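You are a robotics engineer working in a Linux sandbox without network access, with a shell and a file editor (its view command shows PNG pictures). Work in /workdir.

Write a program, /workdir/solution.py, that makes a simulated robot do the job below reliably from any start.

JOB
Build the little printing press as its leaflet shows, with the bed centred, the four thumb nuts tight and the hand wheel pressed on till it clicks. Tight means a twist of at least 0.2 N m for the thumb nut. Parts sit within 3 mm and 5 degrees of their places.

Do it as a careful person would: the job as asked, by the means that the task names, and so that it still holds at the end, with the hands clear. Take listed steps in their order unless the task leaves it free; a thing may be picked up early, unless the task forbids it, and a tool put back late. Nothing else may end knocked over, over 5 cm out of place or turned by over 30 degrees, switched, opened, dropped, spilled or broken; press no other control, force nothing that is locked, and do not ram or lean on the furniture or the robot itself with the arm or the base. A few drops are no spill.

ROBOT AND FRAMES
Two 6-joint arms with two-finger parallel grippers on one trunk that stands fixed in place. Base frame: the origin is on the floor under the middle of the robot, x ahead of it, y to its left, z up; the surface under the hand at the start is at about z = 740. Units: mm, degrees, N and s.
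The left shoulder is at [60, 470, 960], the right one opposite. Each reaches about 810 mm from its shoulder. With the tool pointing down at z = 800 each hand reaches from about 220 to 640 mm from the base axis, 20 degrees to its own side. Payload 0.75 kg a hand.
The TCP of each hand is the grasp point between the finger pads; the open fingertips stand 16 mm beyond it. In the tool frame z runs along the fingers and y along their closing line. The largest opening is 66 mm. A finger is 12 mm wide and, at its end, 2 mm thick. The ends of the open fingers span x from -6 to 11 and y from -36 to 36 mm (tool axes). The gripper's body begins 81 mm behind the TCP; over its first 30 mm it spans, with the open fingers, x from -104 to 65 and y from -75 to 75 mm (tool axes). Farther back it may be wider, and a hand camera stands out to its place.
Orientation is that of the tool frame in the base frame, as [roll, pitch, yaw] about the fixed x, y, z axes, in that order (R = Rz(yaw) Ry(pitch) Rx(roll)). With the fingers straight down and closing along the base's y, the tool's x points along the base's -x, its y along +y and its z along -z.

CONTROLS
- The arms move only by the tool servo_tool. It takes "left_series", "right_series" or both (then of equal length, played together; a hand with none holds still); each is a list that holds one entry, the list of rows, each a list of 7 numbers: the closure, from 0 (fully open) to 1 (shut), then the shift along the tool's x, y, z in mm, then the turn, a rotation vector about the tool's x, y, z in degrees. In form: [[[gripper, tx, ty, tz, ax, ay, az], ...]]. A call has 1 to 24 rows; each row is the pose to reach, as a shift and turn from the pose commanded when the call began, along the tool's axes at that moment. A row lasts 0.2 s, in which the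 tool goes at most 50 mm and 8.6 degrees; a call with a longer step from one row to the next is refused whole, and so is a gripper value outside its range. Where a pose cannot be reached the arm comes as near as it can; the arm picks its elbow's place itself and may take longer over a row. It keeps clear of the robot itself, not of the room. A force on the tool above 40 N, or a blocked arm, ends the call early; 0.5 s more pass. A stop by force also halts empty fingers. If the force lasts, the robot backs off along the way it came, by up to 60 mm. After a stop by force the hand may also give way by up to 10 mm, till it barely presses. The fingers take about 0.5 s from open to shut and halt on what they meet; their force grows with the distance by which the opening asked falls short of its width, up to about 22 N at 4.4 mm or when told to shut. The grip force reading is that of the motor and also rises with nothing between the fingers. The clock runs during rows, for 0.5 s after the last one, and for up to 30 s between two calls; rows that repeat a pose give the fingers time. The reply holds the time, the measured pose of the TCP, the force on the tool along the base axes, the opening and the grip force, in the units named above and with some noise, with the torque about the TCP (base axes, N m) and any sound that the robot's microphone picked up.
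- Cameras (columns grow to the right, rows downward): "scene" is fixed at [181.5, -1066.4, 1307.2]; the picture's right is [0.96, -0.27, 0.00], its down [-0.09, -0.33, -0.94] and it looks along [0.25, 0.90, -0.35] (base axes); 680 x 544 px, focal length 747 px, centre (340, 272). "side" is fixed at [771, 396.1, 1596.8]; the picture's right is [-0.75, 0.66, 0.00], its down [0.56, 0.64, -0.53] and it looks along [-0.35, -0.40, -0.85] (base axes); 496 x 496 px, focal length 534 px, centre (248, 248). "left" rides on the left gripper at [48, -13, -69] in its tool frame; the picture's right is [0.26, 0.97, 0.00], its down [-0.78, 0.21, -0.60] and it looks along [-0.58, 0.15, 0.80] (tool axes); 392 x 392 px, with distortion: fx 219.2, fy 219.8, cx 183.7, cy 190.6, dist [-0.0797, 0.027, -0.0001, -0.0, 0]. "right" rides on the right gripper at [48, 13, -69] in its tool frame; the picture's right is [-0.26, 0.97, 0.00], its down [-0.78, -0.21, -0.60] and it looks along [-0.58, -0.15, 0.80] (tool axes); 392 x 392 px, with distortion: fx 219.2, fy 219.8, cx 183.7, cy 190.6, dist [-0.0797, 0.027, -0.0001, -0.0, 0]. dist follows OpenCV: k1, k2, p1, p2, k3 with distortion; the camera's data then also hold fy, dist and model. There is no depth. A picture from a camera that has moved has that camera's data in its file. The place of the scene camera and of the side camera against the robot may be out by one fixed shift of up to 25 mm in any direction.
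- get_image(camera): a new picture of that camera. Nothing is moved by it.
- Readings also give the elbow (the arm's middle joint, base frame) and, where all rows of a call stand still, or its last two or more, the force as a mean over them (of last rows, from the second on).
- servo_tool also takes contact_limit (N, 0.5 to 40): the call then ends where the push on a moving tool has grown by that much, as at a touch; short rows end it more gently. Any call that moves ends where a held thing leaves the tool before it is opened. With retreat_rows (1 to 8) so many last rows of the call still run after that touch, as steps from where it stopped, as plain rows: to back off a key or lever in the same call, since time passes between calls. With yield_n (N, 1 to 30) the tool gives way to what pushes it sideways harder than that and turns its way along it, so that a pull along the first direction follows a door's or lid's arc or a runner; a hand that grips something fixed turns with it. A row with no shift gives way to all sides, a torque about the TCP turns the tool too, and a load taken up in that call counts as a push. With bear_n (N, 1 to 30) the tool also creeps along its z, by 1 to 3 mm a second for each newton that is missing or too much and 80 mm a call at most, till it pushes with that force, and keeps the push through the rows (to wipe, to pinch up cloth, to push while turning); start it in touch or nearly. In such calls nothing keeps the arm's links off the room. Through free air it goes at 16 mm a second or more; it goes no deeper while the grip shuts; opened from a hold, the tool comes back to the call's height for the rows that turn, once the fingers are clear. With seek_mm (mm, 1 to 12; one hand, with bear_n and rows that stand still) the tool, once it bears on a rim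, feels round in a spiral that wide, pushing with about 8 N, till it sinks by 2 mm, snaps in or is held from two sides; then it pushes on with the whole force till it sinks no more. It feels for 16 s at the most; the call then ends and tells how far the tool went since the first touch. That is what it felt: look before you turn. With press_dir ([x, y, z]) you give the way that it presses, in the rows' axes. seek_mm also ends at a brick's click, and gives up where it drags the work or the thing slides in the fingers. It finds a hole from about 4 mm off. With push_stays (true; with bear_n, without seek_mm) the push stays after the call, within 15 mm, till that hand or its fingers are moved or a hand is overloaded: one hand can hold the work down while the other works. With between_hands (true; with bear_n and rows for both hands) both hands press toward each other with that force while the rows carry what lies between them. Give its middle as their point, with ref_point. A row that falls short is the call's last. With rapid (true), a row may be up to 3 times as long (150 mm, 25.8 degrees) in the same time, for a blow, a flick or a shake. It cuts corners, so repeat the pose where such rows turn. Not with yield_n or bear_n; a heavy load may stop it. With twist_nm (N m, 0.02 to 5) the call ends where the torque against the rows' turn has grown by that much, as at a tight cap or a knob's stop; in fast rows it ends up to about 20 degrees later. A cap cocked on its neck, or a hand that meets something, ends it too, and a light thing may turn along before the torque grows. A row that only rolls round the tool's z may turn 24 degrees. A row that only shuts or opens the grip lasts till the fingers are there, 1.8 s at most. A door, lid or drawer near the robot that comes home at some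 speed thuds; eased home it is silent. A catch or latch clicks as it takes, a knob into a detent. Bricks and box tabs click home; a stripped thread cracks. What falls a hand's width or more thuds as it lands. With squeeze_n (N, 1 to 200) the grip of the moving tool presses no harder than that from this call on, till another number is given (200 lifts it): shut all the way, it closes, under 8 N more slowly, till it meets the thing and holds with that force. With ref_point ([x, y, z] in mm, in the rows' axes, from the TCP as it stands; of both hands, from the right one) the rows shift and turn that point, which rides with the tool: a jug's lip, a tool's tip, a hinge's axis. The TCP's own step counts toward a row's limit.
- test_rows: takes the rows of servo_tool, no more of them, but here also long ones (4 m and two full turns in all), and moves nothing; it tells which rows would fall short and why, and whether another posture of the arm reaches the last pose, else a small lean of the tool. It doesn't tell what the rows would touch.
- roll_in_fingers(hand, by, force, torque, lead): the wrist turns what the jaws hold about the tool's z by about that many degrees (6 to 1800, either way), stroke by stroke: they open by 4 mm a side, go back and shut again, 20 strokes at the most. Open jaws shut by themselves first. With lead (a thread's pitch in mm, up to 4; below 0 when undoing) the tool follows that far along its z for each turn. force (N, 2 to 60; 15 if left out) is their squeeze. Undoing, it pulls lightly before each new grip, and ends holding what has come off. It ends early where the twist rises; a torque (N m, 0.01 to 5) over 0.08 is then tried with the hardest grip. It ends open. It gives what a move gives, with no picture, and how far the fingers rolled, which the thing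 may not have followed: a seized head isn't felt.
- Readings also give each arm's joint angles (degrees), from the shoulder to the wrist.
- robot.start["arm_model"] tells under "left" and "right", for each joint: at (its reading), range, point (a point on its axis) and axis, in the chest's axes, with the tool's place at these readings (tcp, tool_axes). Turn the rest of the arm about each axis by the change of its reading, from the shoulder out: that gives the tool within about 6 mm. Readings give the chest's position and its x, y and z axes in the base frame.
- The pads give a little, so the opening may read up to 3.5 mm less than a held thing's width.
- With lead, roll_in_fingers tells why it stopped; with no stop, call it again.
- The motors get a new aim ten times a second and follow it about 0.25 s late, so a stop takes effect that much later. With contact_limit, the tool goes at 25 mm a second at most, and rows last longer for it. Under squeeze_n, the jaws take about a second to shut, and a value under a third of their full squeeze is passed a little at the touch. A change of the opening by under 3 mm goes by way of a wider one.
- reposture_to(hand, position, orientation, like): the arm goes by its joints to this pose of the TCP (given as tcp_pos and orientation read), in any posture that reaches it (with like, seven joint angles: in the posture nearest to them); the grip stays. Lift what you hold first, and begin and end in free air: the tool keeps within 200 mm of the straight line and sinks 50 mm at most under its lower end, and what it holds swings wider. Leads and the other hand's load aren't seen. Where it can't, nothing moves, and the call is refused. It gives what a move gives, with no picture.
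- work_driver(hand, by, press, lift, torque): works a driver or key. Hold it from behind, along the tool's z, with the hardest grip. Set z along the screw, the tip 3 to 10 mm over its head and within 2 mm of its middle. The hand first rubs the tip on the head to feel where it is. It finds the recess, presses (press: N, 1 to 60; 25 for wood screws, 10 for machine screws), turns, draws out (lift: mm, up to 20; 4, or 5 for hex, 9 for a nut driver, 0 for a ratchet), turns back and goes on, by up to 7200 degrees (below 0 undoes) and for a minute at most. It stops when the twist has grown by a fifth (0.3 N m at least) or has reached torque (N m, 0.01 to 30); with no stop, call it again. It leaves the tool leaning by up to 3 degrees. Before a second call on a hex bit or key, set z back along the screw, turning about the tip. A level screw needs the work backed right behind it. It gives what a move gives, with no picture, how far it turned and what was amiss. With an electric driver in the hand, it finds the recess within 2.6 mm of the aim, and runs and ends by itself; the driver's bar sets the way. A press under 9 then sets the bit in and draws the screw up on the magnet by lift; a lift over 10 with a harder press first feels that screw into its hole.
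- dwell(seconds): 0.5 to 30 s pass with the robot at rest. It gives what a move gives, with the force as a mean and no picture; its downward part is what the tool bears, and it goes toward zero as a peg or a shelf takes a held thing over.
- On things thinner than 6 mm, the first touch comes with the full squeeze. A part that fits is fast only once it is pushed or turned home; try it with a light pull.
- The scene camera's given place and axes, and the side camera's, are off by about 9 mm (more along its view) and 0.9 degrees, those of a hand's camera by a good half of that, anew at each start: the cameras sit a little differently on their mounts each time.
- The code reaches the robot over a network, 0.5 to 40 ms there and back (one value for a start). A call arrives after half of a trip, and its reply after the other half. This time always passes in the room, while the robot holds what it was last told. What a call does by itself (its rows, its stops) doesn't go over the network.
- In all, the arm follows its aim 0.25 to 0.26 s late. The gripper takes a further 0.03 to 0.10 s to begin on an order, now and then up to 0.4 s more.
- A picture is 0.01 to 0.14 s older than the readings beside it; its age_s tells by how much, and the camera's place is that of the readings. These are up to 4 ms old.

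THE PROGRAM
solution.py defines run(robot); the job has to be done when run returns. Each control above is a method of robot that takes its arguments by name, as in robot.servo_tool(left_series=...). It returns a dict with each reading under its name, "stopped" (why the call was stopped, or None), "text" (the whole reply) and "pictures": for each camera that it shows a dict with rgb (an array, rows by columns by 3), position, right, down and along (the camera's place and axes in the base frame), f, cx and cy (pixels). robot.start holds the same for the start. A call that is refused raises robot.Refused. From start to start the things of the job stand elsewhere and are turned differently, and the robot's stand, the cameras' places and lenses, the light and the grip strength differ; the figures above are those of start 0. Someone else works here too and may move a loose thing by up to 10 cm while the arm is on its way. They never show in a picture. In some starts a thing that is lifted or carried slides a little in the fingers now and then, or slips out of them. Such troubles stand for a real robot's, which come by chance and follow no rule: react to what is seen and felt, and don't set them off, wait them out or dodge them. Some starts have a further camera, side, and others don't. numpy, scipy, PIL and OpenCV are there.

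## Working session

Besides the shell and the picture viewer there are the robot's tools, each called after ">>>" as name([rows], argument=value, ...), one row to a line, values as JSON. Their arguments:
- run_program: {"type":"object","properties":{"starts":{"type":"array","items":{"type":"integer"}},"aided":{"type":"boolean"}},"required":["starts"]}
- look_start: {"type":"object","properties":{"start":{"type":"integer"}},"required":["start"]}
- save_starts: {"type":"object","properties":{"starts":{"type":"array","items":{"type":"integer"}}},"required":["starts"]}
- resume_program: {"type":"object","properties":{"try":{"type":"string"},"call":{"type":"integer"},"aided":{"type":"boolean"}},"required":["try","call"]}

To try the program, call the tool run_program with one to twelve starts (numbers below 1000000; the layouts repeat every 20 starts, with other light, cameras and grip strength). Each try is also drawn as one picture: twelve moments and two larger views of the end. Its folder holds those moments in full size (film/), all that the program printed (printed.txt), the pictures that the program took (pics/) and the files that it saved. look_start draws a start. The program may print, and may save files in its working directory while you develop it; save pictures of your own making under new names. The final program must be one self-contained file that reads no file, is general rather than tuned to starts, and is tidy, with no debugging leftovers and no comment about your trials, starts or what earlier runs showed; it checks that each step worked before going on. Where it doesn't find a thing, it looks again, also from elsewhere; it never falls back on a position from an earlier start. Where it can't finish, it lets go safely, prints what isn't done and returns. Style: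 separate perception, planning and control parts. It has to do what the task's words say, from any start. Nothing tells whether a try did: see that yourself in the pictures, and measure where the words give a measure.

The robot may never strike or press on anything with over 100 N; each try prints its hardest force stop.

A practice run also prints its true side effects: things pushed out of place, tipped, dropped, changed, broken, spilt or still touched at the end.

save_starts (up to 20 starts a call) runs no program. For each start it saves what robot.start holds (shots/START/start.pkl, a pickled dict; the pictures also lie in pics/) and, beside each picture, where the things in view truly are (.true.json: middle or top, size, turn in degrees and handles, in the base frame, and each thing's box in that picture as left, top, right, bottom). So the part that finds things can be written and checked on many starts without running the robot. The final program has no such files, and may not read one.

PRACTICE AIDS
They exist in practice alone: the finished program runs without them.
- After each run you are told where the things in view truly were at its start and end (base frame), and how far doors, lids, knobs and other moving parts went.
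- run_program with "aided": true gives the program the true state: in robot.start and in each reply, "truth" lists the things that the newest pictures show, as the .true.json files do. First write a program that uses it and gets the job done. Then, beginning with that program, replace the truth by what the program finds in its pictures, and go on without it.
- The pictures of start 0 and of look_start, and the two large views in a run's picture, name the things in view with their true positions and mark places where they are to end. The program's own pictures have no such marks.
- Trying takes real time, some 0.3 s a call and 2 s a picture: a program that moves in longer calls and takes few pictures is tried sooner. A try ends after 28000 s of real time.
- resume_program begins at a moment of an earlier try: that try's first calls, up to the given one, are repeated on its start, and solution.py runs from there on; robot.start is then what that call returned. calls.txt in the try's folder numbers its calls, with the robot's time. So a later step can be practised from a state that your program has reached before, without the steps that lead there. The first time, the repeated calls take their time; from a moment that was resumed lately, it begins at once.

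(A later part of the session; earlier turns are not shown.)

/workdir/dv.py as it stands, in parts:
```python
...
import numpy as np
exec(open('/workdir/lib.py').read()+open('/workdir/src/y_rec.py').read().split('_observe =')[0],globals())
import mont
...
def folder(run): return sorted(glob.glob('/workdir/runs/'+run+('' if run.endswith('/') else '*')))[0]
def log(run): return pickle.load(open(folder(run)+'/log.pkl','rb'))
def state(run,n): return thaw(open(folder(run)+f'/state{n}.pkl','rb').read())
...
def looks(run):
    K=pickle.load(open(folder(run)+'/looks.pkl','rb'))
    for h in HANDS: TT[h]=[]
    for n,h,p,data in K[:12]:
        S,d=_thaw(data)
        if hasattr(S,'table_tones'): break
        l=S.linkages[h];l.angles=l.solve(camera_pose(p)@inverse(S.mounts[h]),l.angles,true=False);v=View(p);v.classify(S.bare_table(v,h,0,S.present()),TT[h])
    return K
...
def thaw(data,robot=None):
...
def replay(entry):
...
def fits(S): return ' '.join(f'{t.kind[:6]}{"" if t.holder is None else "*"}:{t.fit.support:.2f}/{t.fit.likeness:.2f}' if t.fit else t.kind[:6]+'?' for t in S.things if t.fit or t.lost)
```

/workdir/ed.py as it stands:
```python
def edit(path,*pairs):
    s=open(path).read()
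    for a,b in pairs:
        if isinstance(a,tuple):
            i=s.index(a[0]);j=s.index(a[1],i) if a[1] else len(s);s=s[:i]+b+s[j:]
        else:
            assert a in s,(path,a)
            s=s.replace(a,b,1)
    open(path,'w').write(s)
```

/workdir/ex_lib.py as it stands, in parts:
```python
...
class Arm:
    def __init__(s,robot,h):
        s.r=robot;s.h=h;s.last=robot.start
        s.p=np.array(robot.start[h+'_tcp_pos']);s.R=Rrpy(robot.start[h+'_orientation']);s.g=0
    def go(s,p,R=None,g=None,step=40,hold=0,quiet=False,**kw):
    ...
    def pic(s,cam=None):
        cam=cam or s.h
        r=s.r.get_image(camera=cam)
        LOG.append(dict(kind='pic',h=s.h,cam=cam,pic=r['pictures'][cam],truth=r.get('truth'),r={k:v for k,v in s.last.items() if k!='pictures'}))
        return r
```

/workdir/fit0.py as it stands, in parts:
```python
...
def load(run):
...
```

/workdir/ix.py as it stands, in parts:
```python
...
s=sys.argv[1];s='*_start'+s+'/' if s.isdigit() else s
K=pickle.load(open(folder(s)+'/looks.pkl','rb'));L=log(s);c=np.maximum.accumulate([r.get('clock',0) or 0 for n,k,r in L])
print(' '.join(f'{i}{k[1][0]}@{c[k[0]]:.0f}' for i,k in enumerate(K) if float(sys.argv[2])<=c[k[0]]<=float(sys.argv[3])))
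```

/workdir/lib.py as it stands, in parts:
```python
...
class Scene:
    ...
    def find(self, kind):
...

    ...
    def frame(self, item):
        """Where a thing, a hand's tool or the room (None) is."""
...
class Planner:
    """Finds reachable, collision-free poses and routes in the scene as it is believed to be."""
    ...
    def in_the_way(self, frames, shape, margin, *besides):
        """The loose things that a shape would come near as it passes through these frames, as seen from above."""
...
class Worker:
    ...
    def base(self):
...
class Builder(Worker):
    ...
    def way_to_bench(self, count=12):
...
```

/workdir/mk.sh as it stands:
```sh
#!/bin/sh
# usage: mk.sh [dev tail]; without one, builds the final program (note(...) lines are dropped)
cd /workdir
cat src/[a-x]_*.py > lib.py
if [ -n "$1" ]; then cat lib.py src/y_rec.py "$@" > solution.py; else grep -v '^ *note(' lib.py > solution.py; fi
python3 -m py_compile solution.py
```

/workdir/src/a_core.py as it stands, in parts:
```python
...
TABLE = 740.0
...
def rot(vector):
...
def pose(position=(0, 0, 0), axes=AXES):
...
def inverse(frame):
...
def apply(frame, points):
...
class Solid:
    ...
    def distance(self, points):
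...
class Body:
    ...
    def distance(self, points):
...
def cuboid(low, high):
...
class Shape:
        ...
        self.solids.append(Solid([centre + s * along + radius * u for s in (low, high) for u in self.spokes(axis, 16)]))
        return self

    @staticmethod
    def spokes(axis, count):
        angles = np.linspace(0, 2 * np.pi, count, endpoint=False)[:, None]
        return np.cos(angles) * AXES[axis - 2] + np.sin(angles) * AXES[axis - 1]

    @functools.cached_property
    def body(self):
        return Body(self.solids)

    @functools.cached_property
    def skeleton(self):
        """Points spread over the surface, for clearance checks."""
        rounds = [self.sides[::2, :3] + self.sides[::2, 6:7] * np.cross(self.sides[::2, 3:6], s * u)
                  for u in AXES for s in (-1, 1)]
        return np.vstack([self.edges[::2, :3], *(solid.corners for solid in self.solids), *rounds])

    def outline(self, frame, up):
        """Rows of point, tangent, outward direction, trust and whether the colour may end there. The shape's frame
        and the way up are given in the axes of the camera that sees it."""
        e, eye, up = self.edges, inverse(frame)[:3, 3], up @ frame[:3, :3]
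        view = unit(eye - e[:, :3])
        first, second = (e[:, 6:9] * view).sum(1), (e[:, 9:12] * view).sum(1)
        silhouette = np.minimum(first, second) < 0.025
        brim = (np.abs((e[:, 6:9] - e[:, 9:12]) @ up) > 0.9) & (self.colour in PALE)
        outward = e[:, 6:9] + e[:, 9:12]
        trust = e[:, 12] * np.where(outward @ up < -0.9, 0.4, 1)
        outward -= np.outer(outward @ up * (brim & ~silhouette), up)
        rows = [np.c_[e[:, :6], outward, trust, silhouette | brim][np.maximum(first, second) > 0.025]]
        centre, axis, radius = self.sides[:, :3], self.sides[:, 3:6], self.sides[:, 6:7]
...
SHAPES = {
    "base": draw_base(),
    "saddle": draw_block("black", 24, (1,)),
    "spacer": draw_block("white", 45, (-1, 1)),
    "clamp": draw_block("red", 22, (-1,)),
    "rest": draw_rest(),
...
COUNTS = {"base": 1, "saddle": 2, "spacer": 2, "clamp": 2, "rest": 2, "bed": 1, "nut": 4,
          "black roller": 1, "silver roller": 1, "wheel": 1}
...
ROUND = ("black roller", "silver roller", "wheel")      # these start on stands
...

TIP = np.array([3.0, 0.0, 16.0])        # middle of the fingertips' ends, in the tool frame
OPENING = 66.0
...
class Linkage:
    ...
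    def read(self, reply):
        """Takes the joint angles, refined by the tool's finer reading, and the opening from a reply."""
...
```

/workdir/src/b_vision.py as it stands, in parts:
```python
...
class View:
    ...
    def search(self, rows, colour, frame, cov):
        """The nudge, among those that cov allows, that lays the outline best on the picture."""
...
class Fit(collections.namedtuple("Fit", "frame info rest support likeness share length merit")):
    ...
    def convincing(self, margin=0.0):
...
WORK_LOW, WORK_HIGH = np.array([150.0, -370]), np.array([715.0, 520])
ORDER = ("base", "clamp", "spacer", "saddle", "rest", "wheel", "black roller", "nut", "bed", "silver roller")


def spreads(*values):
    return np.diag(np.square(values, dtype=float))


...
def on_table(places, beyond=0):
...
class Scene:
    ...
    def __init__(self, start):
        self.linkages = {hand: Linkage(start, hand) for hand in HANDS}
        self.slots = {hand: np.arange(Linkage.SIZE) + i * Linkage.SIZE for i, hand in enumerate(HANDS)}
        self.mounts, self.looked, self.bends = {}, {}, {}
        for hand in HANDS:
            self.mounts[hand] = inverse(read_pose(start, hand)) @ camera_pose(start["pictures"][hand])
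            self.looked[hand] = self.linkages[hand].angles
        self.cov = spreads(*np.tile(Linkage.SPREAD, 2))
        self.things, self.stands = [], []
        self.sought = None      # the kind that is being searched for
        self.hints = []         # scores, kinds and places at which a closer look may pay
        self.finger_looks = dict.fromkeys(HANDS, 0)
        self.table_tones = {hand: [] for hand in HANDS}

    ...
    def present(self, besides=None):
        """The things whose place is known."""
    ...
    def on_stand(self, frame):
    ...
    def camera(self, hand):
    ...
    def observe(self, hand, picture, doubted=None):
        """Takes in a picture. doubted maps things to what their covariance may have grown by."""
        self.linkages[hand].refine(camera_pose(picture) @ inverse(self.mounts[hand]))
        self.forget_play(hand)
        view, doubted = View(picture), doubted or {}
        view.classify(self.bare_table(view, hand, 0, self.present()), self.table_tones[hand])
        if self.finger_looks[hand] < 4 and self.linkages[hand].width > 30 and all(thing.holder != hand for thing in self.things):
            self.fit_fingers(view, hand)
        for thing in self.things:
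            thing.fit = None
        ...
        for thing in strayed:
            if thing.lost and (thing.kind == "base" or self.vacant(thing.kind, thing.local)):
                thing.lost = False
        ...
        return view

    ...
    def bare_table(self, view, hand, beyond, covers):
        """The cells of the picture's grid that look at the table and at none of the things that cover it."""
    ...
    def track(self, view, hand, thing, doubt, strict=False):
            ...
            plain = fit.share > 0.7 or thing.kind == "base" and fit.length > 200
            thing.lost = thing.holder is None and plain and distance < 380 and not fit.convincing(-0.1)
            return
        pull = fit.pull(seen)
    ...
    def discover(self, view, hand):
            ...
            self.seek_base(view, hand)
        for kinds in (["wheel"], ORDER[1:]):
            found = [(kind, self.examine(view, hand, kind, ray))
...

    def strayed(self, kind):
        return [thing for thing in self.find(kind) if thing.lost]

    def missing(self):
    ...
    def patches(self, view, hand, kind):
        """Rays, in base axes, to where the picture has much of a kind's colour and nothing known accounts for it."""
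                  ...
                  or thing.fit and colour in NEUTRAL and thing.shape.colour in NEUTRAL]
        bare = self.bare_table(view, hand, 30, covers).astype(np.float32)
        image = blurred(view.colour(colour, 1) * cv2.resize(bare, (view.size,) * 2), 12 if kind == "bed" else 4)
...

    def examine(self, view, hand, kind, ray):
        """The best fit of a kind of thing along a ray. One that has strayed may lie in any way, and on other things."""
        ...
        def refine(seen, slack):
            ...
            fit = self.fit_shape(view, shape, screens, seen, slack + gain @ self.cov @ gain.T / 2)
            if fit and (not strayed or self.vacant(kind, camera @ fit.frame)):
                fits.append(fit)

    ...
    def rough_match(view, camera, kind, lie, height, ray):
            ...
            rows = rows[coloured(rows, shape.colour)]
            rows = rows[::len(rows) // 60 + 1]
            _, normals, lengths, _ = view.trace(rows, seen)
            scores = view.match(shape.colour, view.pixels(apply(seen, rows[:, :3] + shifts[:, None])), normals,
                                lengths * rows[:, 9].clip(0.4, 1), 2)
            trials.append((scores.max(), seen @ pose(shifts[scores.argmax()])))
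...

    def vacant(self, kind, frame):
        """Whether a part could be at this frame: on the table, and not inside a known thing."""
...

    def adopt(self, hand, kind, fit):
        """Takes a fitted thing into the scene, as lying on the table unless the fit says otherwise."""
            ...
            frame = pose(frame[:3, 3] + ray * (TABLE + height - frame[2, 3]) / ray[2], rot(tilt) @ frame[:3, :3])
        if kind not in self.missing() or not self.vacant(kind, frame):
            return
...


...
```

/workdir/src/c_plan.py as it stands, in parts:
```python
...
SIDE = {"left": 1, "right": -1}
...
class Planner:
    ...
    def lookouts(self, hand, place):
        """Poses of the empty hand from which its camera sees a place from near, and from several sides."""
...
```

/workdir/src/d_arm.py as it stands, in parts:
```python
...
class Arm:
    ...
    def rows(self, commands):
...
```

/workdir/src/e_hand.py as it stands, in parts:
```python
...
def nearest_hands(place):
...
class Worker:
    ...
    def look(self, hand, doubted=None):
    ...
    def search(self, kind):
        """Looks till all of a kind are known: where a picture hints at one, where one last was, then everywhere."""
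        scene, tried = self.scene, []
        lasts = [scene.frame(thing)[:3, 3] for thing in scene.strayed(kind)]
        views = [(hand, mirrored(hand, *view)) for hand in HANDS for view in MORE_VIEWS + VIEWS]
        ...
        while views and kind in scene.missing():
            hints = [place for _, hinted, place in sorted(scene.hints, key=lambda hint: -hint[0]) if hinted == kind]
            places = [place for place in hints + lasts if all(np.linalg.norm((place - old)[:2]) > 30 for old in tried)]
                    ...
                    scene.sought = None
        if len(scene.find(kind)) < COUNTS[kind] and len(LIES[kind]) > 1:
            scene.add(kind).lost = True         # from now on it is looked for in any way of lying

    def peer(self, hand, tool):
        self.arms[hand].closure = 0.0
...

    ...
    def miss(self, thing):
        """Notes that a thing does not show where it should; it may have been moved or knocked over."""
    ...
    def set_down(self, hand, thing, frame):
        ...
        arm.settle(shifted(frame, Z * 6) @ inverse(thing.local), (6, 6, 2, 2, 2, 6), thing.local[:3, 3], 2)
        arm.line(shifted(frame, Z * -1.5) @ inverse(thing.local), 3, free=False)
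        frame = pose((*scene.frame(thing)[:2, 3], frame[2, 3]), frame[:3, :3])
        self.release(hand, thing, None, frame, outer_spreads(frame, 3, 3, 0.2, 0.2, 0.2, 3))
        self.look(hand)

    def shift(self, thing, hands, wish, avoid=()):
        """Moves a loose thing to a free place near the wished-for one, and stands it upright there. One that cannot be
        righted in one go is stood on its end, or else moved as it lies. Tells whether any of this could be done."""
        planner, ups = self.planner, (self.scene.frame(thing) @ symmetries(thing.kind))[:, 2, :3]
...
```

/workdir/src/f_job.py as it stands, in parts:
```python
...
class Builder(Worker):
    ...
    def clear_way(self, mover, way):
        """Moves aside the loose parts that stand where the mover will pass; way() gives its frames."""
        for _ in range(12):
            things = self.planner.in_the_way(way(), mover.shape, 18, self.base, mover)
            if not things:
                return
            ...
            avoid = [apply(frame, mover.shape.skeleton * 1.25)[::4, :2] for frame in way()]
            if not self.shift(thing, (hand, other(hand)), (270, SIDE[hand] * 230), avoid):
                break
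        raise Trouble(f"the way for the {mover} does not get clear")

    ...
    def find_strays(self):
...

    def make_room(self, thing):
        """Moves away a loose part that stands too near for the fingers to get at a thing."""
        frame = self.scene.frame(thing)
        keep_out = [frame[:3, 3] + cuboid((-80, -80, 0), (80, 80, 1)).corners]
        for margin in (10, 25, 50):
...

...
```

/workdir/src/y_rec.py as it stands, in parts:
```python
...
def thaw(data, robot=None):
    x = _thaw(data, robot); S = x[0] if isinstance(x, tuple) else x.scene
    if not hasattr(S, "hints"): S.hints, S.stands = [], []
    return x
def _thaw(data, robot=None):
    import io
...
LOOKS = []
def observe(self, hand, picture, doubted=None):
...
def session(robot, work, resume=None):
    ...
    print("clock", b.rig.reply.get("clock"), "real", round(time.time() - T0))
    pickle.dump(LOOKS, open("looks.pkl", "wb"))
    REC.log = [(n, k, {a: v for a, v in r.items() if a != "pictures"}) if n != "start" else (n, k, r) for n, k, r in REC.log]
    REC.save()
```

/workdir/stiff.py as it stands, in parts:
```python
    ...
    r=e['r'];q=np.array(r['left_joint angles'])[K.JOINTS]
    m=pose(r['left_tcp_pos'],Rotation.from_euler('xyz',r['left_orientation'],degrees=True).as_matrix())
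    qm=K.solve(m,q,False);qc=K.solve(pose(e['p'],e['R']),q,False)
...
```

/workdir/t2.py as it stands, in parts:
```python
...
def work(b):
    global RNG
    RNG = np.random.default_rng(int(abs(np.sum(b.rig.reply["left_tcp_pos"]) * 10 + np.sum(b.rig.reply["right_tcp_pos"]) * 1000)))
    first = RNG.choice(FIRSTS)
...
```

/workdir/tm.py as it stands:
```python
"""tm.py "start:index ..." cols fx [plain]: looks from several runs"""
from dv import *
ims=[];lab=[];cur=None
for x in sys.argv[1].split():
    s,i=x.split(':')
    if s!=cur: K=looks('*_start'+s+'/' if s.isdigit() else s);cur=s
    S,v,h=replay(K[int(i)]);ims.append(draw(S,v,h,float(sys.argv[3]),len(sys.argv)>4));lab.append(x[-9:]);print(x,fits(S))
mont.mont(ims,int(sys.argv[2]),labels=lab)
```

```bash
cd /workdir && cat > e_.py <<'E'
from ed import edit
edit('src/y_rec.py',
('''    pickle.dump(LOOKS, open("looks.pkl", "wb"))
''','''    for i in range(0, len(LOOKS), 45): pickle.dump(LOOKS[i:i + 45], open(f"looks{i:04d}.pkl", "wb"))
'''))
edit('dv.py',("    K=pickle.load(open(folder(run)+'/looks.pkl','rb'))\n","    K=[k for f in sorted(glob.glob(folder(run)+'/looks*.pkl')) for k in pickle.load(open(f,'rb'))]\n"))
edit('ix.py',("K=pickle.load(open(folder(s)+'/looks.pkl','rb'));","K=looks(s);"))
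E
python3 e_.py
cat > z5.py <<'E'
from dv import *
for run in ('027_start105','027_start108'):
    K=looks(run);print(run,len(K))
    for i in range(12,len(K)):
        S,v,h=replay(K[i]);print(i,h,[(S.frame(t)[:3,3].round().tolist(),S.frame(t)[2,:3].round(1).tolist(),t.lost,t.faith and round(t.faith),t.holder) for t in S.find('saddle')])
    b=state(run,26);b.scene=S;b.planner=Planner(S)
    print('base',S.frame(b.base)[:3,3],b.base.lost,b.planner.in_the_way(b.way_to_bench(),b.base.shape,18,b.base))
E
timeout 500 python3 z5.py; python3 tm.py "105:13 105:14 105:15 105:16 108:16 108:17 108:18 108:19" 4 1.0
```

```text
027_start105 17
12 left [([376.0, 65.0, 752.0], [-0.0, -0.0, 1.0], False, None, None), ([399.0, -83.0, 752.0], [0.0, 0.0, 1.0], False, None, None)]
13 left [([376.0, 65.0, 752.0], [-0.0, -0.0, 1.0], False, None, None), ([399.0, -83.0, 752.0], [0.0, 0.0, 1.0], False, None, None)]
14 left [([376.0, 66.0, 784.0], [0.0, 0.0, 1.0], False, None, 'left'), ([399.0, -84.0, 752.0], [0.0, 0.0, 1.0], False, None, None)]
15 left [([308.0, 193.0, 752.0], [-0.0, 0.0, 1.0], True, None, None), ([398.0, -83.0, 752.0], [0.0, 0.0, 1.0], False, None, None)]
16 left [([338.0, 123.0, 740.0], [-1.0, -0.1, -0.1], False, 0, None), ([398.0, -83.0, 752.0], [0.0, 0.0, 1.0], False, None, None)]
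base [553.9  45.3 739.9] False [saddle, saddle]
027_start108 19
12 left [([397.0, 188.0, 752.0], [0.0, -0.0, 1.0], False, None, None), ([437.0, -83.0, 752.0], [0.0, -0.0, 1.0], False, None, None)]
13 left [([397.0, 188.0, 752.0], [0.0, -0.0, 1.0], False, None, None), ([437.0, -83.0, 752.0], [0.0, -0.0, 1.0], False, None, None)]
14 left [([397.0, 188.0, 752.0], [0.0, -0.0, 1.0], False, None, None), ([437.0, -83.0, 752.0], [0.0, -0.0, 1.0], False, None, None)]
15 left [([397.0, 188.0, 752.0], [0.0, -0.0, 1.0], False, None, None), ([437.0, -83.0, 752.0], [0.0, -0.0, 1.0], False, None, None)]
16 left [([397.0, 188.0, 752.0], [0.0, -0.0, 1.0], False, None, None), ([437.0, -83.0, 752.0], [0.0, -0.0, 1.0], False, None, None)]
17 right [([398.0, 188.0, 752.0], [0.0, -0.0, 1.0], False, None, None), ([438.0, -83.0, 752.0], [0.0, -0.0, 1.0], True, None, None)]
18 right [([398.0, 189.0, 752.0], [0.0, -0.0, 1.0], False, None, None), ([357.0, -69.0, 752.0], [0.0, -0.0, 1.0], False, 0, None)]
base [475.7  49.9 740.1] False [saddle, black roller]
105:13 base:0.95/0.84 saddle:1.00/0.48
105:14 saddle*:1.00/0.54 spacer:0.91/0.26
105:15 base:0.87/0.72 nut:0.90/0.87 saddle? clamp:0.99/0.75 nut:0.59/0.63 nut:0.75/0.52 saddle:0.82/0.22
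105:16 base:0.88/0.81 nut:0.95/0.87 rest:0.96/0.73 saddle:0.84/0.39 nut:0.92/0.88 clamp:1.00/0.80 spacer:0.95/0.50 bed:0.97/0.58
108:16 base:0.88/0.72 spacer:0.83/0.68 clamp:1.00/0.68 rest:1.00/0.72 saddle:0.97/0.56 nut:0.77/0.38
108:17 base:0.93/0.77 nut:0.97/0.88 nut:0.94/0.74 spacer:0.98/0.54 saddle? black ?
108:18 base:0.92/0.81 nut:1.00/0.85 bed:0.96/0.50 nut:1.00/0.85 spacer:0.97/0.58 saddle:1.00/0.56 black :0.77/0.48Traceback (most recent call last):
  File "/workdir/tm.py", line 7, in <module>
    S,v,h=replay(K[int(i)]);ims.append(draw(S,v,h,float(sys.argv[3]),len(sys.argv)>4));lab.append(x[-9:]);print(x,fits(S))
                 ~^^^^^^^^
IndexError: list index out of range
```

```bash
cd /workdir && python3 tm.py "105:15 105:16 108:17 108:18" 2 1.8
```

```text
105:15 base:0.87/0.72 nut:0.90/0.87 saddle? clamp:0.99/0.75 nut:0.59/0.63 nut:0.75/0.52 saddle:0.82/0.22
105:16 base:0.88/0.81 nut:0.95/0.87 rest:0.96/0.73 saddle:0.84/0.39 nut:0.92/0.88 clamp:1.00/0.80 spacer:0.95/0.50 bed:0.97/0.58
108:17 base:0.93/0.77 nut:0.97/0.88 nut:0.94/0.74 spacer:0.98/0.54 saddle? black ?
108:18 base:0.92/0.81 nut:1.00/0.85 bed:0.96/0.50 nut:1.00/0.85 spacer:0.97/0.58 saddle:1.00/0.56 black :0.77/0.48
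```

View /workdir/v/a.png

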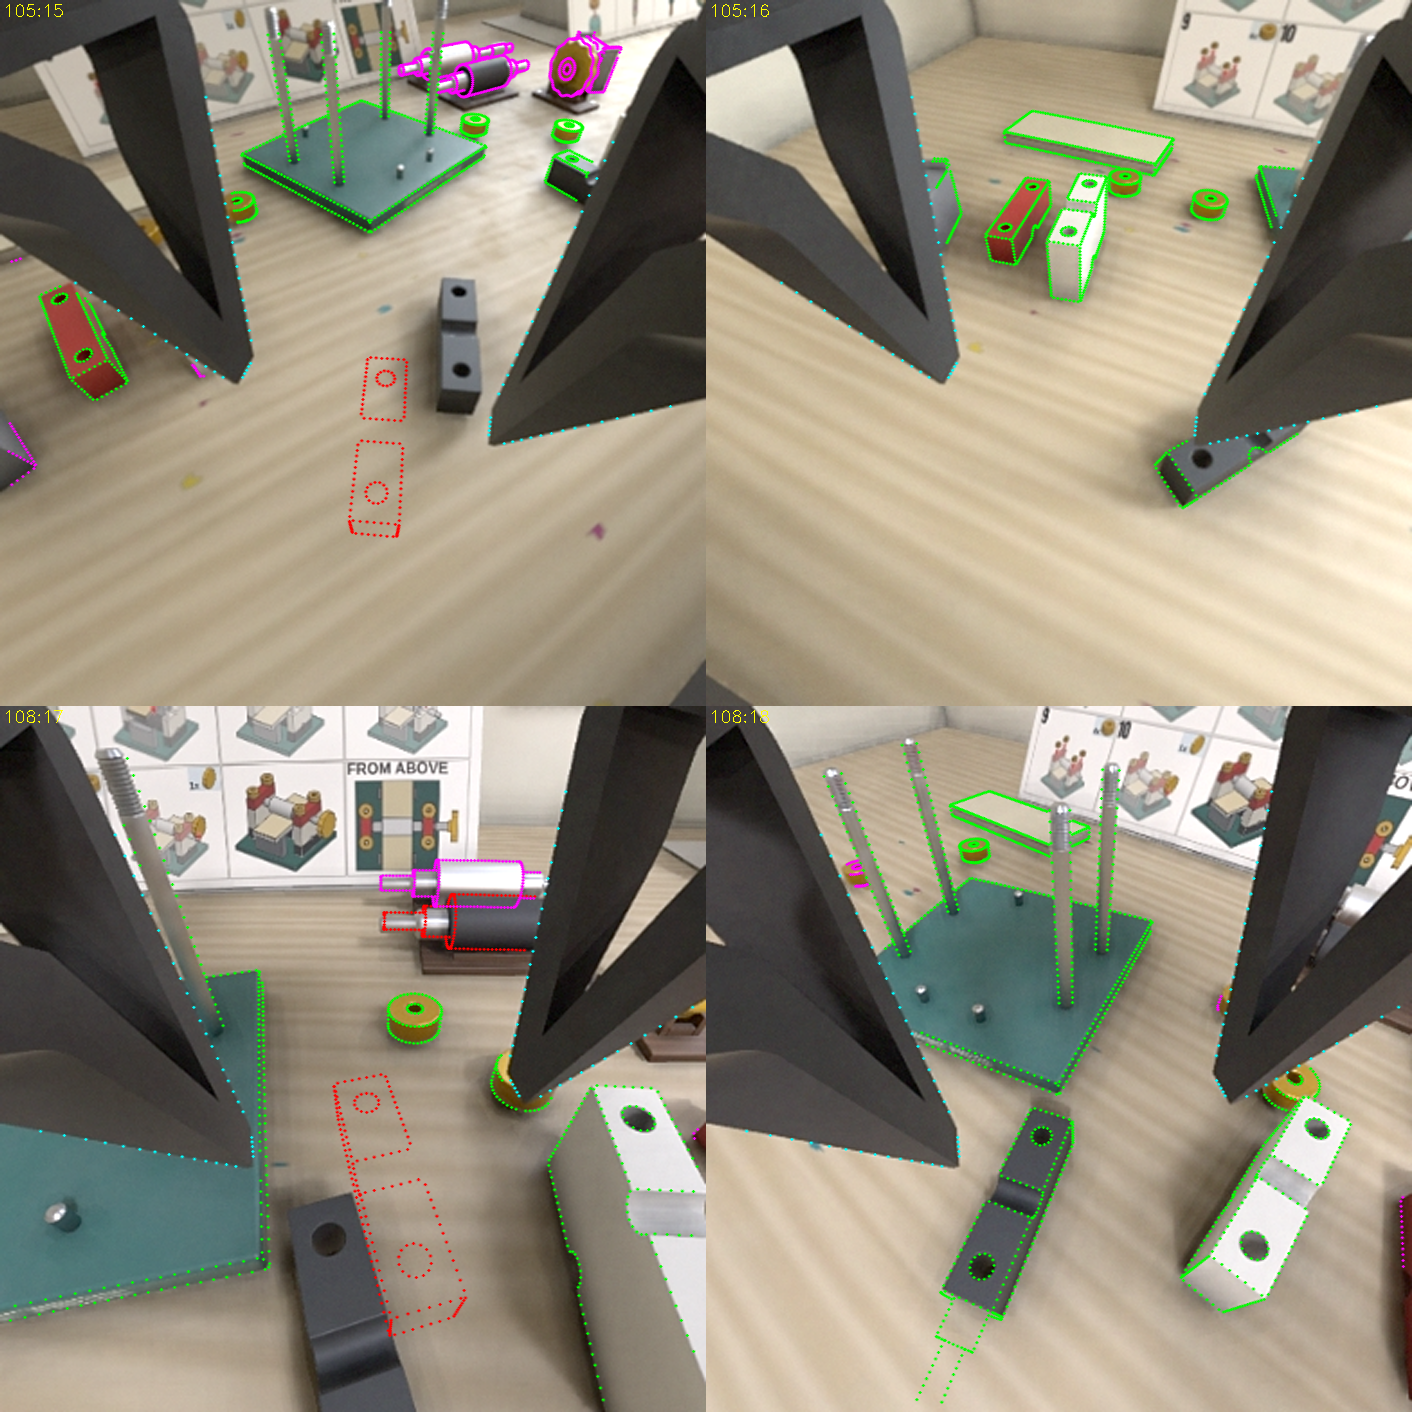

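```bash
cd /workdir && grep -n "pick\|TROUBLE\|==" runs/027_start107/notes.txt | cut -c1-110 | head -40; cat > z5.py <<'E'
from dv import *
for f in sorted(glob.glob('runs/027_start107/state*.pkl'),key=lambda f:int(f.split('state')[1][:-4])):
    b=thaw(open(f,'rb').read());S=b.scene
    print(f[-12:],[(S.frame(t)[:3,3].round().tolist(),S.frame(t)[2,:3].round(1).tolist(),bool(t.lost)) for t in S.find('spacer')],[t for t in S.things if t.lost])
L=log('027_start107');c=0
for n,k,r in L:
    c=r.get('clock') or c
    if r.get('stopped'): print(c,r['stopped'][:150],r.get('left_tcp_pos'),r.get('right_tcp_pos'))
    if 'left_tcp_pos' in r: last=r
    if n=='get_image' and c>690: print(round(c),k['camera'][0],np.round(last[k['camera']+'_tcp_pos']).astype(int).tolist(),end='; ')
K=looks('027_start108');n,h,p,data=K[17];S,d=thaw(data)
o=S.fit_shape
def fs(view,shape,*a,**k):
    f=o(view,shape,*a,**k)
    if shape is SHAPES['black roller']: print('roller',f and np.array(f[3:])*100,f and np.linalg.norm(f.frame[:3,3]))
    return f
S.fit_shape=fs;S.observe(h,p,d)
S,v,h=replay(K[18]);print(S.frame(S.find('black roller')[0]))
E
timeout 500 python3 z5.py
```

```text
1:== survey call 28 clock 54.8 real 146
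2:pick right spacer [353.4  -7.4 762.7] tilt 0 20 19.2 64.8
3:TROUBLE the fingers do not get down about the saddle 92.0 
4:pick left saddle [371.3  73.5 752.5] tilt 0 20 19.2 103.7
5:pick right saddle [496.4 -67.  752.3] tilt 15 20 19.3 132.2
6:pick left clamp [339.  169.1 751.1] tilt 1 20 19.3 160.7
7:pick right clamp [396.1 -77.8 752.6] tilt 0 20 19.2 183.4
8:pick right nut [568.7 -55.7 747.3] tilt 32 26 25.2 211.2
14:== base call 174 clock 272.9 real 460
15:pick left saddle [244.3 281.2 752.2] tilt 0 20 19.4 287.9
26:== 0 saddle call 205 clock 312.3 real 510
27:pick right saddle [ 254.2 -140.2  758.4] tilt 1 20 19.5 329.5
39:== 1 saddle call 239 clock 359.4 real 577
40:pick right black roller [ 620.9 -144.4  760.9] tilt 18 32 30.9 378.8
51:== 2 black roller call 274 clock 408.4 real 648
52:pick left rest [348.9 375.4 762.4] tilt 0 20 19.0 422.0
67:== 3 rest call 327 clock 466.3 real 732
68:TROUBLE the rest is not where it was 473.7 
69:pick right rest [ 396.1 -250.4  764.5] tilt 1 20 18.9 637.3
75:== 4 rest call 413 clock 660.0 real 995
76:pick left spacer [411.1 262.3 762. ] tilt 0 20 19.4 671.8
86:== 5 spacer call 438 clock 692.9 real 1039
87:TROUBLE OpenCV(4.12.0) /io/opencv/modules/imgproc/src/imgwarp.cpp:1703: error: (-215:Assertion failed) !_ma
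104:    self.set_down(hand, thing, self.pick(hand, thing, frames))
106:  File "solution.py", line 1717, in pick
137:TROUBLE the fingers cannot get at the spacer 709.9 
138:pick left nut [555.1 275.5 746.4] tilt 0 26 25.3 775.3
139:TROUBLE the fingers cannot get at the spacer 786.8 
140:TROUBLE OpenCV(4.12.0) /io/opencv/modules/imgproc/src/imgwarp.cpp:1703: error: (-215:Assertion failed) !_m
157:    self.set_down(hand, thing, self.pick(hand, thing, frames))
159:  File "solution.py", line 1717, in pick
190:TROUBLE the spacer is not where it was 874.5 
191:TROUBLE the spacer is not where it was 919.2 
192:TROUBLE the spacer is not where it was 961.8 
193:TROUBLE the spacer is not where it was 1002.2 
194:TROUBLE the spacer is not where it was 1119.3 
195:TROUBLE the spacer is not where it was 1166.5 
/state28.pkl [([413.0, 264.0, 762.0], [-0.0, -0.0, 1.0], False), ([353.0, -7.0, 763.0], [0.0, -0.0, 1.0], False)] []
state174.pkl [([412.0, 257.0, 762.0], [0.0, 0.0, 1.0], False), ([280.0, -244.0, 746.0], [-1.0, 0.0, -0.0], False)] []
state205.pkl [([412.0, 262.0, 762.0], [0.0, 0.0, 1.0], False), ([280.0, -244.0, 746.0], [-1.0, 0.0, -0.0], False)] []
state239.pkl [([412.0, 263.0, 762.0], [0.0, 0.0, 1.0], False), ([281.0, -243.0, 746.0], [-1.0, 0.0, -0.0], True)] [spacer]
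state274.pkl [([411.0, 262.0, 762.0], [0.0, 0.0, 1.0], False), ([281.0, -244.0, 746.0], [-1.0, 0.0, -0.0], True)] [spacer]
state327.pkl [([412.0, 262.0, 762.0], [0.0, 0.0, 1.0], False), ([281.0, -244.0, 745.0], [-1.0, 0.0, -0.0], True)] [spacer]
state413.pkl [([411.0, 263.0, 762.0], [0.0, 0.0, 1.0], False), ([676.0, 119.0, 818.0], [-0.7, 0.2, -0.7], False)] []
state438.pkl [([335.0, 74.0, 803.0], [0.0, -0.0, 1.0], False), ([676.0, 119.0, 818.0], [-0.7, 0.2, -0.7], False)] []
193.2 stopped in row 5 (right hand): the force on the tool passed its limit at 42 N (the readings are from after the stop); the commanded pose is now the me [222.0, 373.5, 979.8] [357.3, -318.4, 765.3]
693 l [336, 70, 868]; 700 l [663, 240, 818]; 703 l [666, 238, 792]; 710 l [566, 172, 853]; 737 l [575, 194, 874]; 770 l [553, 270, 819]; 772 l [553, 270, 791]; 777 l [552, 272, 794]; 781 l [305, 292, 798]; 787 l [306, 290, 804]; 799 l [576, 206, 902]; 805 l [567, 190, 904]; 828 l [649, 290, 820]; 831 l [651, 288, 791]; 839 l [588, 235, 904]; 874 l [605, 243, 922]; 884 l [583, 222, 903]; 919 l [625, 228, 905]; 929 l [588, 222, 868]; 962 l [602, 219, 958]; 971 l [611, 294, 908]; 1002 l [621, 286, 964]; 1010 l [596, 292, 941]; 1039 l [546, 252, 916]; 1070 l [606, 318, 928]; 1085 l [612, 336, 940]; 1119 l [664, 326, 897]; 1127 l [630, 341, 872]; 1139 l [625, 324, 866]; 1152 l [626, 364, 907]; 1166 l [638, 336, 907]; roller [   83.3    14.2    71.1 12285.8  2565.6] 272.43432736893516
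roller [   64.1    37.9    35.2 15139.8  1069.9] 142.6726919261304
roller [   51.     13.     97.1 14720.6   224.6] 273.8508046136585
roller [   66.4    23.9    73.  30065.6  2064.4] 154.00858102574506
[[ -0.3  -1.    0.  342.6]
 [  1.   -0.3   0.1 -60. ]
 [ -0.    0.1   1.  704.8]
 [  0.    0.    0.    1. ]]
```

View /workdir/runs/027_start107/film.png

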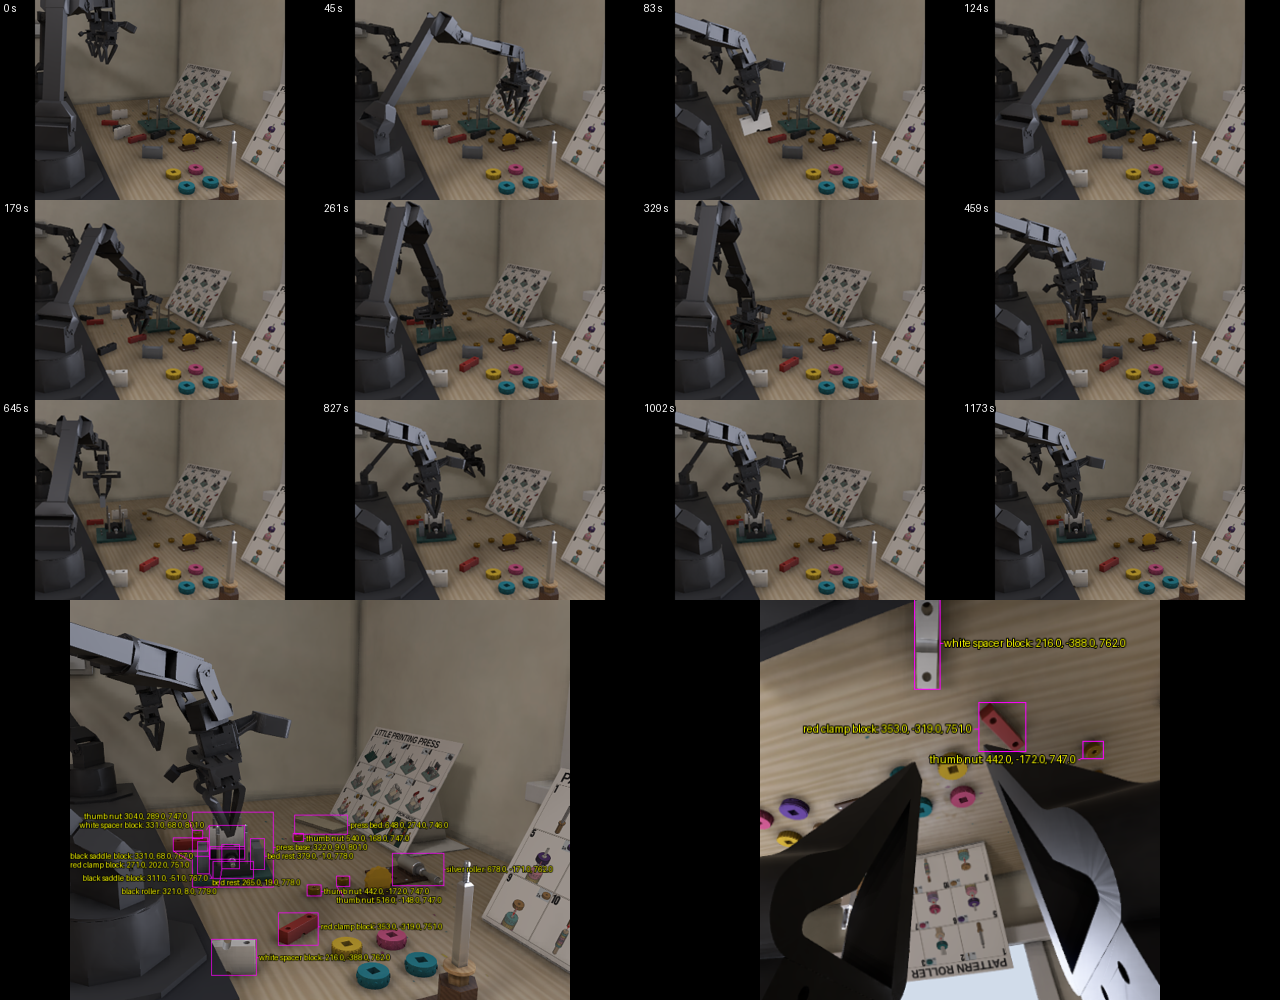

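```bash
cd /workdir && cat tc.py; python3 tc.py 027_start107 28 56 | cut -c1-220
```

```text
"""tc.py RUN from to: short call log"""
from dv import *
L=log(sys.argv[1]);a,b=int(sys.argv[2]),int(sys.argv[3]);o=int(sys.argv[4]) if len(sys.argv)>4 else 0
for i in range(a,min(b,len(L)+o)):
    n,k,r=L[i-o]
    if n=='get_image': print(i,'pic',k['camera']);continue
    hs=[h for h in HANDS if h+'_series' in k or k.get('hand')==h] or HANDS
    print(i,n[:5],r['clock'],*[(h[0],len(k[h+'_series'][0]) if h+'_series' in k else '',r[h+'_tcp_pos'],r[h+'_force'],r[h+'_gripper_width'],r[h+'_gripper_force']) for h in hs],r['stopped'] or '',r.get('heard',''))
28 pic right
29 servo 58.7 ('r', 8, [353.0, -16.1, 836.3], [-10.1, -14.7, -0.3], 66.0, 0.1)  
30 pic right
31 servo 61.0 ('r', 3, [355.8, -15.6, 812.2], [0.5, 1.0, 4.7], 35.9, 0.0)  
32 pic right
33 servo 63.9 ('r', 6, [355.3, -17.8, 784.7], [1.5, 2.4, 2.5], 35.9, 0.0)  
34 servo 64.8 ('r', 1, [355.2, -18.0, 784.2], [-3.5, -4.4, 3.2], 19.2, 33.3)  
35 servo 66.2 ('r', 4, [355.8, -18.5, 814.8], [2.0, 3.4, -9.0], 19.2, 32.6)  
36 pic right
37 servo 70.3 ('r', 11, [259.5, -237.2, 821.1], [0.7, 1.6, 4.9], 19.2, 32.8)  
38 pic right
39 servo 72.4 ('r', 3, [257.1, -236.2, 796.0], [0.7, 1.9, 4.1], 19.2, 33.2)  
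40 servo 73.2 ('r', 1, [256.3, -237.1, 791.2], [-0.9, -0.4, 3.5], 19.2, 33.0)  
41 servo 74.3 ('r', 3, [257.2, -237.1, 786.6], [-5.5, -5.0, 14.8], 19.2, 33.2)  
42 servo 75.6 ('r', 1, [257.9, -236.9, 786.4], [-4.3, -4.5, 14.1], 30.1, 0.0)  
43 servo 77.0 ('r', 4, [257.1, -235.5, 829.0], [0.7, -1.0, -9.1], 30.1, 0.1)  
44 pic right
45 servo 82.7 ('r', 10, [228.9, -387.1, 956.1], [5.1, 4.6, 0.3], 30.1, 0.1)  
46 servo 86.3 ('l', 15, [365.3, 70.6, 815.1], [-8.4, 11.1, 2.0], 66.3, 0.0)  
47 pic left
48 servo 88.0 ('l', 2, [368.6, 70.5, 795.8], [2.2, -2.2, 4.0], 36.0, 0.1)  
49 pic left
50 servo 90.5 ('l', 6, [367.9, 72.0, 764.4], [-7.7, 9.5, 4.8], 36.0, 0.1)  
51 servo 91.3 ('l', 1, [372.5, 67.6, 771.6], [-9.4, 10.9, 2.5], 36.0, 0.0)  
52 servo 92.0 ('l', 1, [370.1, 70.5, 765.9], [-8.9, 10.8, 2.0], 36.0, 0.1)  
53 servo 92.9 ('l', 1, [370.0, 70.5, 765.8], [-5.8, 8.6, 2.6], 48.0, 0.0)  
54 servo 94.5 ('l', 5, [367.9, 68.1, 814.4], [0.9, -1.0, -7.3], 48.0, 0.1)  
55 servo 95.9 ('l', 3, [369.4, 70.5, 823.8], [12.2, -14.9, -4.7], 66.0, 0.0)  
```

```bash
cd /workdir && cp -r src src_027 && cat > e_.py <<'E'
from ed import edit
edit('src/c_plan.py',(("@functools.cache\ndef symmetries","@functools.cache\ndef grasps"),""))
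edit('src/a_core.py',
("""TIP = np.array([3.0""",'''@functools.cache
def symmetries(kind):
    """The turns that leave a kind of part as it is."""
    spins = range(0, 360, 15) if kind == "nut" else (0,) if kind in ("silver roller", "wheel") else (0, 180)
    rolls = range(0, 360, 6) if kind in ROUND else (0, 180) if kind == "spacer" else (0,)
    return np.array([pose(axes=rot(Z * spin) @ rot(Y * roll)) for spin in spins for roll in rolls])


def alike(kind, frame, rival):
    """Whether two frames put a part's outline in much the same place."""
    between = inverse(frame) @ rival @ symmetries(kind)
    cosines = between[:, range(3), range(3)]
    return np.linalg.norm(between[0, :3, 3]) < 14 and (np.abs(cosines) if SHAPES[kind].telltale else cosines).min(1).max() > 0.92


TIP = np.array([3.0'''))
edit('src/b_vision.py',
("""ORDER = ("base",""","""STRAY_MARGIN = np.array([0.0, 70])                  # how far beyond that a part may have strayed
ORDER = ("base","""),
("""

def spreads(*values):""","""
# A single sighting of a missing part, at which a closer look may pay.
Hint = collections.namedtuple("Hint", "score kind frame clear")


def spreads(*values):"""),
("""        self.things, self.stands = [], []
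""","""        self.things, self.stands, self.hints = [], [], []
"""),
("""        self.hints = []         # scores, kinds and places at which a closer look may pay
""",""),
("""            thing.lost = thing.holder is None and plain and distance < 380 and not fit.convincing(-0.1)
""","""            thing.lost = thing.holder is None and plain and distance < 380 and fit.support + 2 * fit.likeness < 0.95
"""),
("""(thing.kind == "base" or self.vacant(thing.kind, thing.local))""","""(thing.kind == "base" or self.possible(thing.kind, thing.local))"""),
(("""        for kinds in (["wheel"], ORDER[1:]):""","    def strayed("),'''        earlier = self.hints + [Hint(0, thing.kind, thing.local, False) for thing in self.things if thing.lost]
        for kinds in (["wheel"], [kind for kind in ORDER if kind not in ("base", "wheel")]):
            found = [(kind, self.examine(view, hand, kind, ray))
                     for kind in kinds if kind in self.missing() for ray in self.patches(view, hand, kind)]
            for kind, fit in sorted((f for f in found if f[1]), key=lambda f: -f[1].support - f[1].likeness):
                self.consider(hand, kind, fit, earlier)
        self.hints = [hint for hint in self.hints if hint.kind in self.missing()]

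    def consider(self, hand, kind, fit, earlier):
        """Adopts a clear sighting or notes a hint. A part that has strayed must show alike in two pictures."""
        frame, clear = self.camera(hand) @ fit.frame, fit.share > 0.7 and fit.convincing(0.14)
        sure = clear
        if self.strayed(kind):
            fair = fit.share > 0.55 and fit.convincing(0.05) and np.linalg.norm(fit.frame[:3, 3]) < 320
            sure = fair and any((clear or hint.clear) and hint.kind == kind and alike(kind, hint.frame, frame) for hint in earlier)
        if sure:
            self.adopt(hand, kind, fit)
        elif (clear or fit.support > 0.5 and fit.likeness > 0.3) and self.possible(kind, frame):
            self.hints.append(Hint(fit.support + fit.likeness + clear, kind, frame, clear))

'''),
("bare = self.bare_table(view, hand, 30, covers)","bare = self.bare_table(view, hand, 30 + STRAY_MARGIN * bool(self.strayed(kind)), covers)"),
("(not strayed or self.vacant(kind, camera @ fit.frame))","(not strayed or self.possible(kind, camera @ fit.frame))"),
("""            rows = rows[::len(rows) // 60 + 1]
""","""            rows = rows[::len(rows) // 60 + 1]
            if len(rows) < 6:
                return 0, seen
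"""),
(("    def vacant(","    def adopt("),'''    def possible(self, kind, frame):
        """Whether a part could be at this frame: inside nothing else and, if it has strayed, borne by something."""
        shape, strayed = SHAPES[kind], bool(self.strayed(kind))
        core = (shape.solids[0].corners * np.array([0.6, 0.3, 0])[:, None, None]).reshape(-1, 3)
        others = [(thing.shape, inverse(self.frame(thing)) @ frame) for thing in self.present()]
        if not on_table(frame[:3, 3], STRAY_MARGIN * strayed) or any(
                rival.solids[0].distance(apply(way, core)).min() <= 0 for rival, way in others):
            return False
        height = apply(frame, shape.body.corners)[:, 2].min() - TABLE
        return not strayed or -9 < height < 10 + 15 * self.on_stand(frame) or height > 0 and any(
            rival.body.distance(apply(way, shape.skeleton)) < 8 for rival, way in others)

'''),
("not self.vacant(kind, frame)","not self.possible(kind, frame)"))
edit('src/e_hand.py',
("        scene, tried = self.scene, []\n","        scene, tours = self.scene, []\n"),
(("            hints = [place for _, hinted","        if len(scene.find(kind)) < COUNTS"),'''            hints = [hint.frame[:3, 3] for hint in sorted(scene.hints, key=lambda hint: -hint.score) if hint.kind == kind]
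            scene.sought = kind
            self.peer(*(self.next_lookout(hints + lasts, tours) or views.pop(0)))
            scene.sought = None
'''),
("    def peer(self",'''    def next_lookout(self, places, tours):
        """The hand and pose for a look at the first of the places that is not yet seen from all sides, or None.
        tours keeps the places visited so far, each with the looks that are left for it."""
        for place in places:
            if len(tours) < 8 and all(np.linalg.norm((place - old)[:2]) > 30 for old, _ in tours):
                looks = [(hand, tool) for hand in nearest_hands(place) for tool in self.planner.lookouts(hand, place)]
                tours.append((place, looks[:4]))
            for old, looks in tours:
                if looks and np.linalg.norm((place - old)[:2]) <= 30:
                    return looks.pop(0)
        return None

    def peer(self'''),
("""inverse(thing.local), 3, free=False)
        frame = pose((*scene""","""inverse(thing.local), 3, free=False, contact_limit=16)
        frame = pose((*scene"""),
("""0.2, 0.2, 0.2, 3))
        self.look(hand)
""","""0.2, 0.2, 0.2, 3))
        self.look(hand)
        if not thing.fit:
            self.miss(thing)
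            self.search(thing.kind)
"""))
edit('src/f_job.py',
("""        for _ in range(12):
            things = self""","""        for _ in range(12):
            self.find_strays()
            things = self"""),
("""(270, SIDE[hand] * 230), avoid):
                break
""","""(270, SIDE[hand] * 230), avoid):
                self.make_room(thing, avoid)
"""),
("def make_room(self, thing):","def make_room(self, thing, avoid=()):"),
("""cuboid((-80, -80, 0), (80, 80, 1)).corners]""","""cuboid((-80, -80, 0), (80, 80, 1)).corners, *avoid]"""))
edit('src/y_rec.py',("""    if not hasattr(S, "hints"): S.hints, S.stands = [], []
""","""    if not hasattr(S, "hints"): S.hints, S.stands = [], []
    S.hints = [h for h in S.hints if len(h) == 4]
"""))
E
python3 e_.py && ./mk.sh t1.py && grep -n "vacant" src/*.py; sed -n '/^WORK_LOW/,/^def spreads/p' src/b_vision.py; cat > z5.py <<'E'
from dv import *
def chain(run,a,b):
    K=looks(run);S,d=thaw(K[a][3])
    for i in range(a,b):
        S0,d=thaw(K[i][3]);h=K[i][1];S.linkages[h].angles=S0.linkages[h].angles;S.linkages[h].width=S0.linkages[h].width;S.sought=S0.sought
        S.observe(h,K[i][2],{});print(i,fits(S),[(x.kind,round(x.score,2),x.frame[:3,3].round().tolist(),x.frame[2,:3].round(1).tolist()) for x in S.hints])
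chain('027_start105',15,17);chain('027_start108',17,19)
E
timeout 500 python3 z5.py
```

```text
WORK_LOW, WORK_HIGH = np.array([150.0, -370]), np.array([715.0, 520])
STRAY_MARGIN = np.array([0.0, 70])                  # how far beyond that a part may have strayed
ORDER = ("base", "clamp", "spacer", "saddle", "rest", "wheel", "black roller", "nut", "bed", "silver roller")

# A single sighting of a missing part, at which a closer look may pay.
Hint = collections.namedtuple("Hint", "score kind frame clear")


def spreads(*values):
15 base:0.87/0.72 nut:0.90/0.87 saddle? clamp:0.99/0.75 nut:0.59/0.63 nut:0.75/0.52 saddle:0.82/0.22 []
16 base:0.88/0.81 nut:0.95/0.87 rest:0.96/0.73 saddle? nut:0.92/0.88 clamp:1.00/0.80 spacer:0.95/0.50 bed:0.97/0.58 [('saddle', np.float64(1.26), [332.0, 124.0, 758.0], [-0.0, 0.0, 1.0])]
17 base:0.93/0.77 nut:0.97/0.88 nut:0.94/0.74 spacer:0.98/0.54 saddle? silver:0.74/0.47 [('saddle', np.float64(1.44), [390.0, -75.0, 751.0], [0.0, -0.0, 1.0])]
18 base:0.93/0.81 nut:1.00/0.85 bed:0.96/0.50 nut:1.00/0.85 spacer:0.97/0.58 saddle? [('saddle', np.float64(1.44), [390.0, -75.0, 751.0], [0.0, -0.0, 1.0]), ('saddle', np.float64(2.56), [357.0, -69.0, 752.0], [0.0, -0.0, 1.0]), ('saddle', np.float64(2.56), [357.0, -69.0, 752.0], [0.0, -0.0, 1.0]), ('saddle', np.float64(2.56), [356.0, -69.0, 753.0], [0.0, 0.0, 1.0])]
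```

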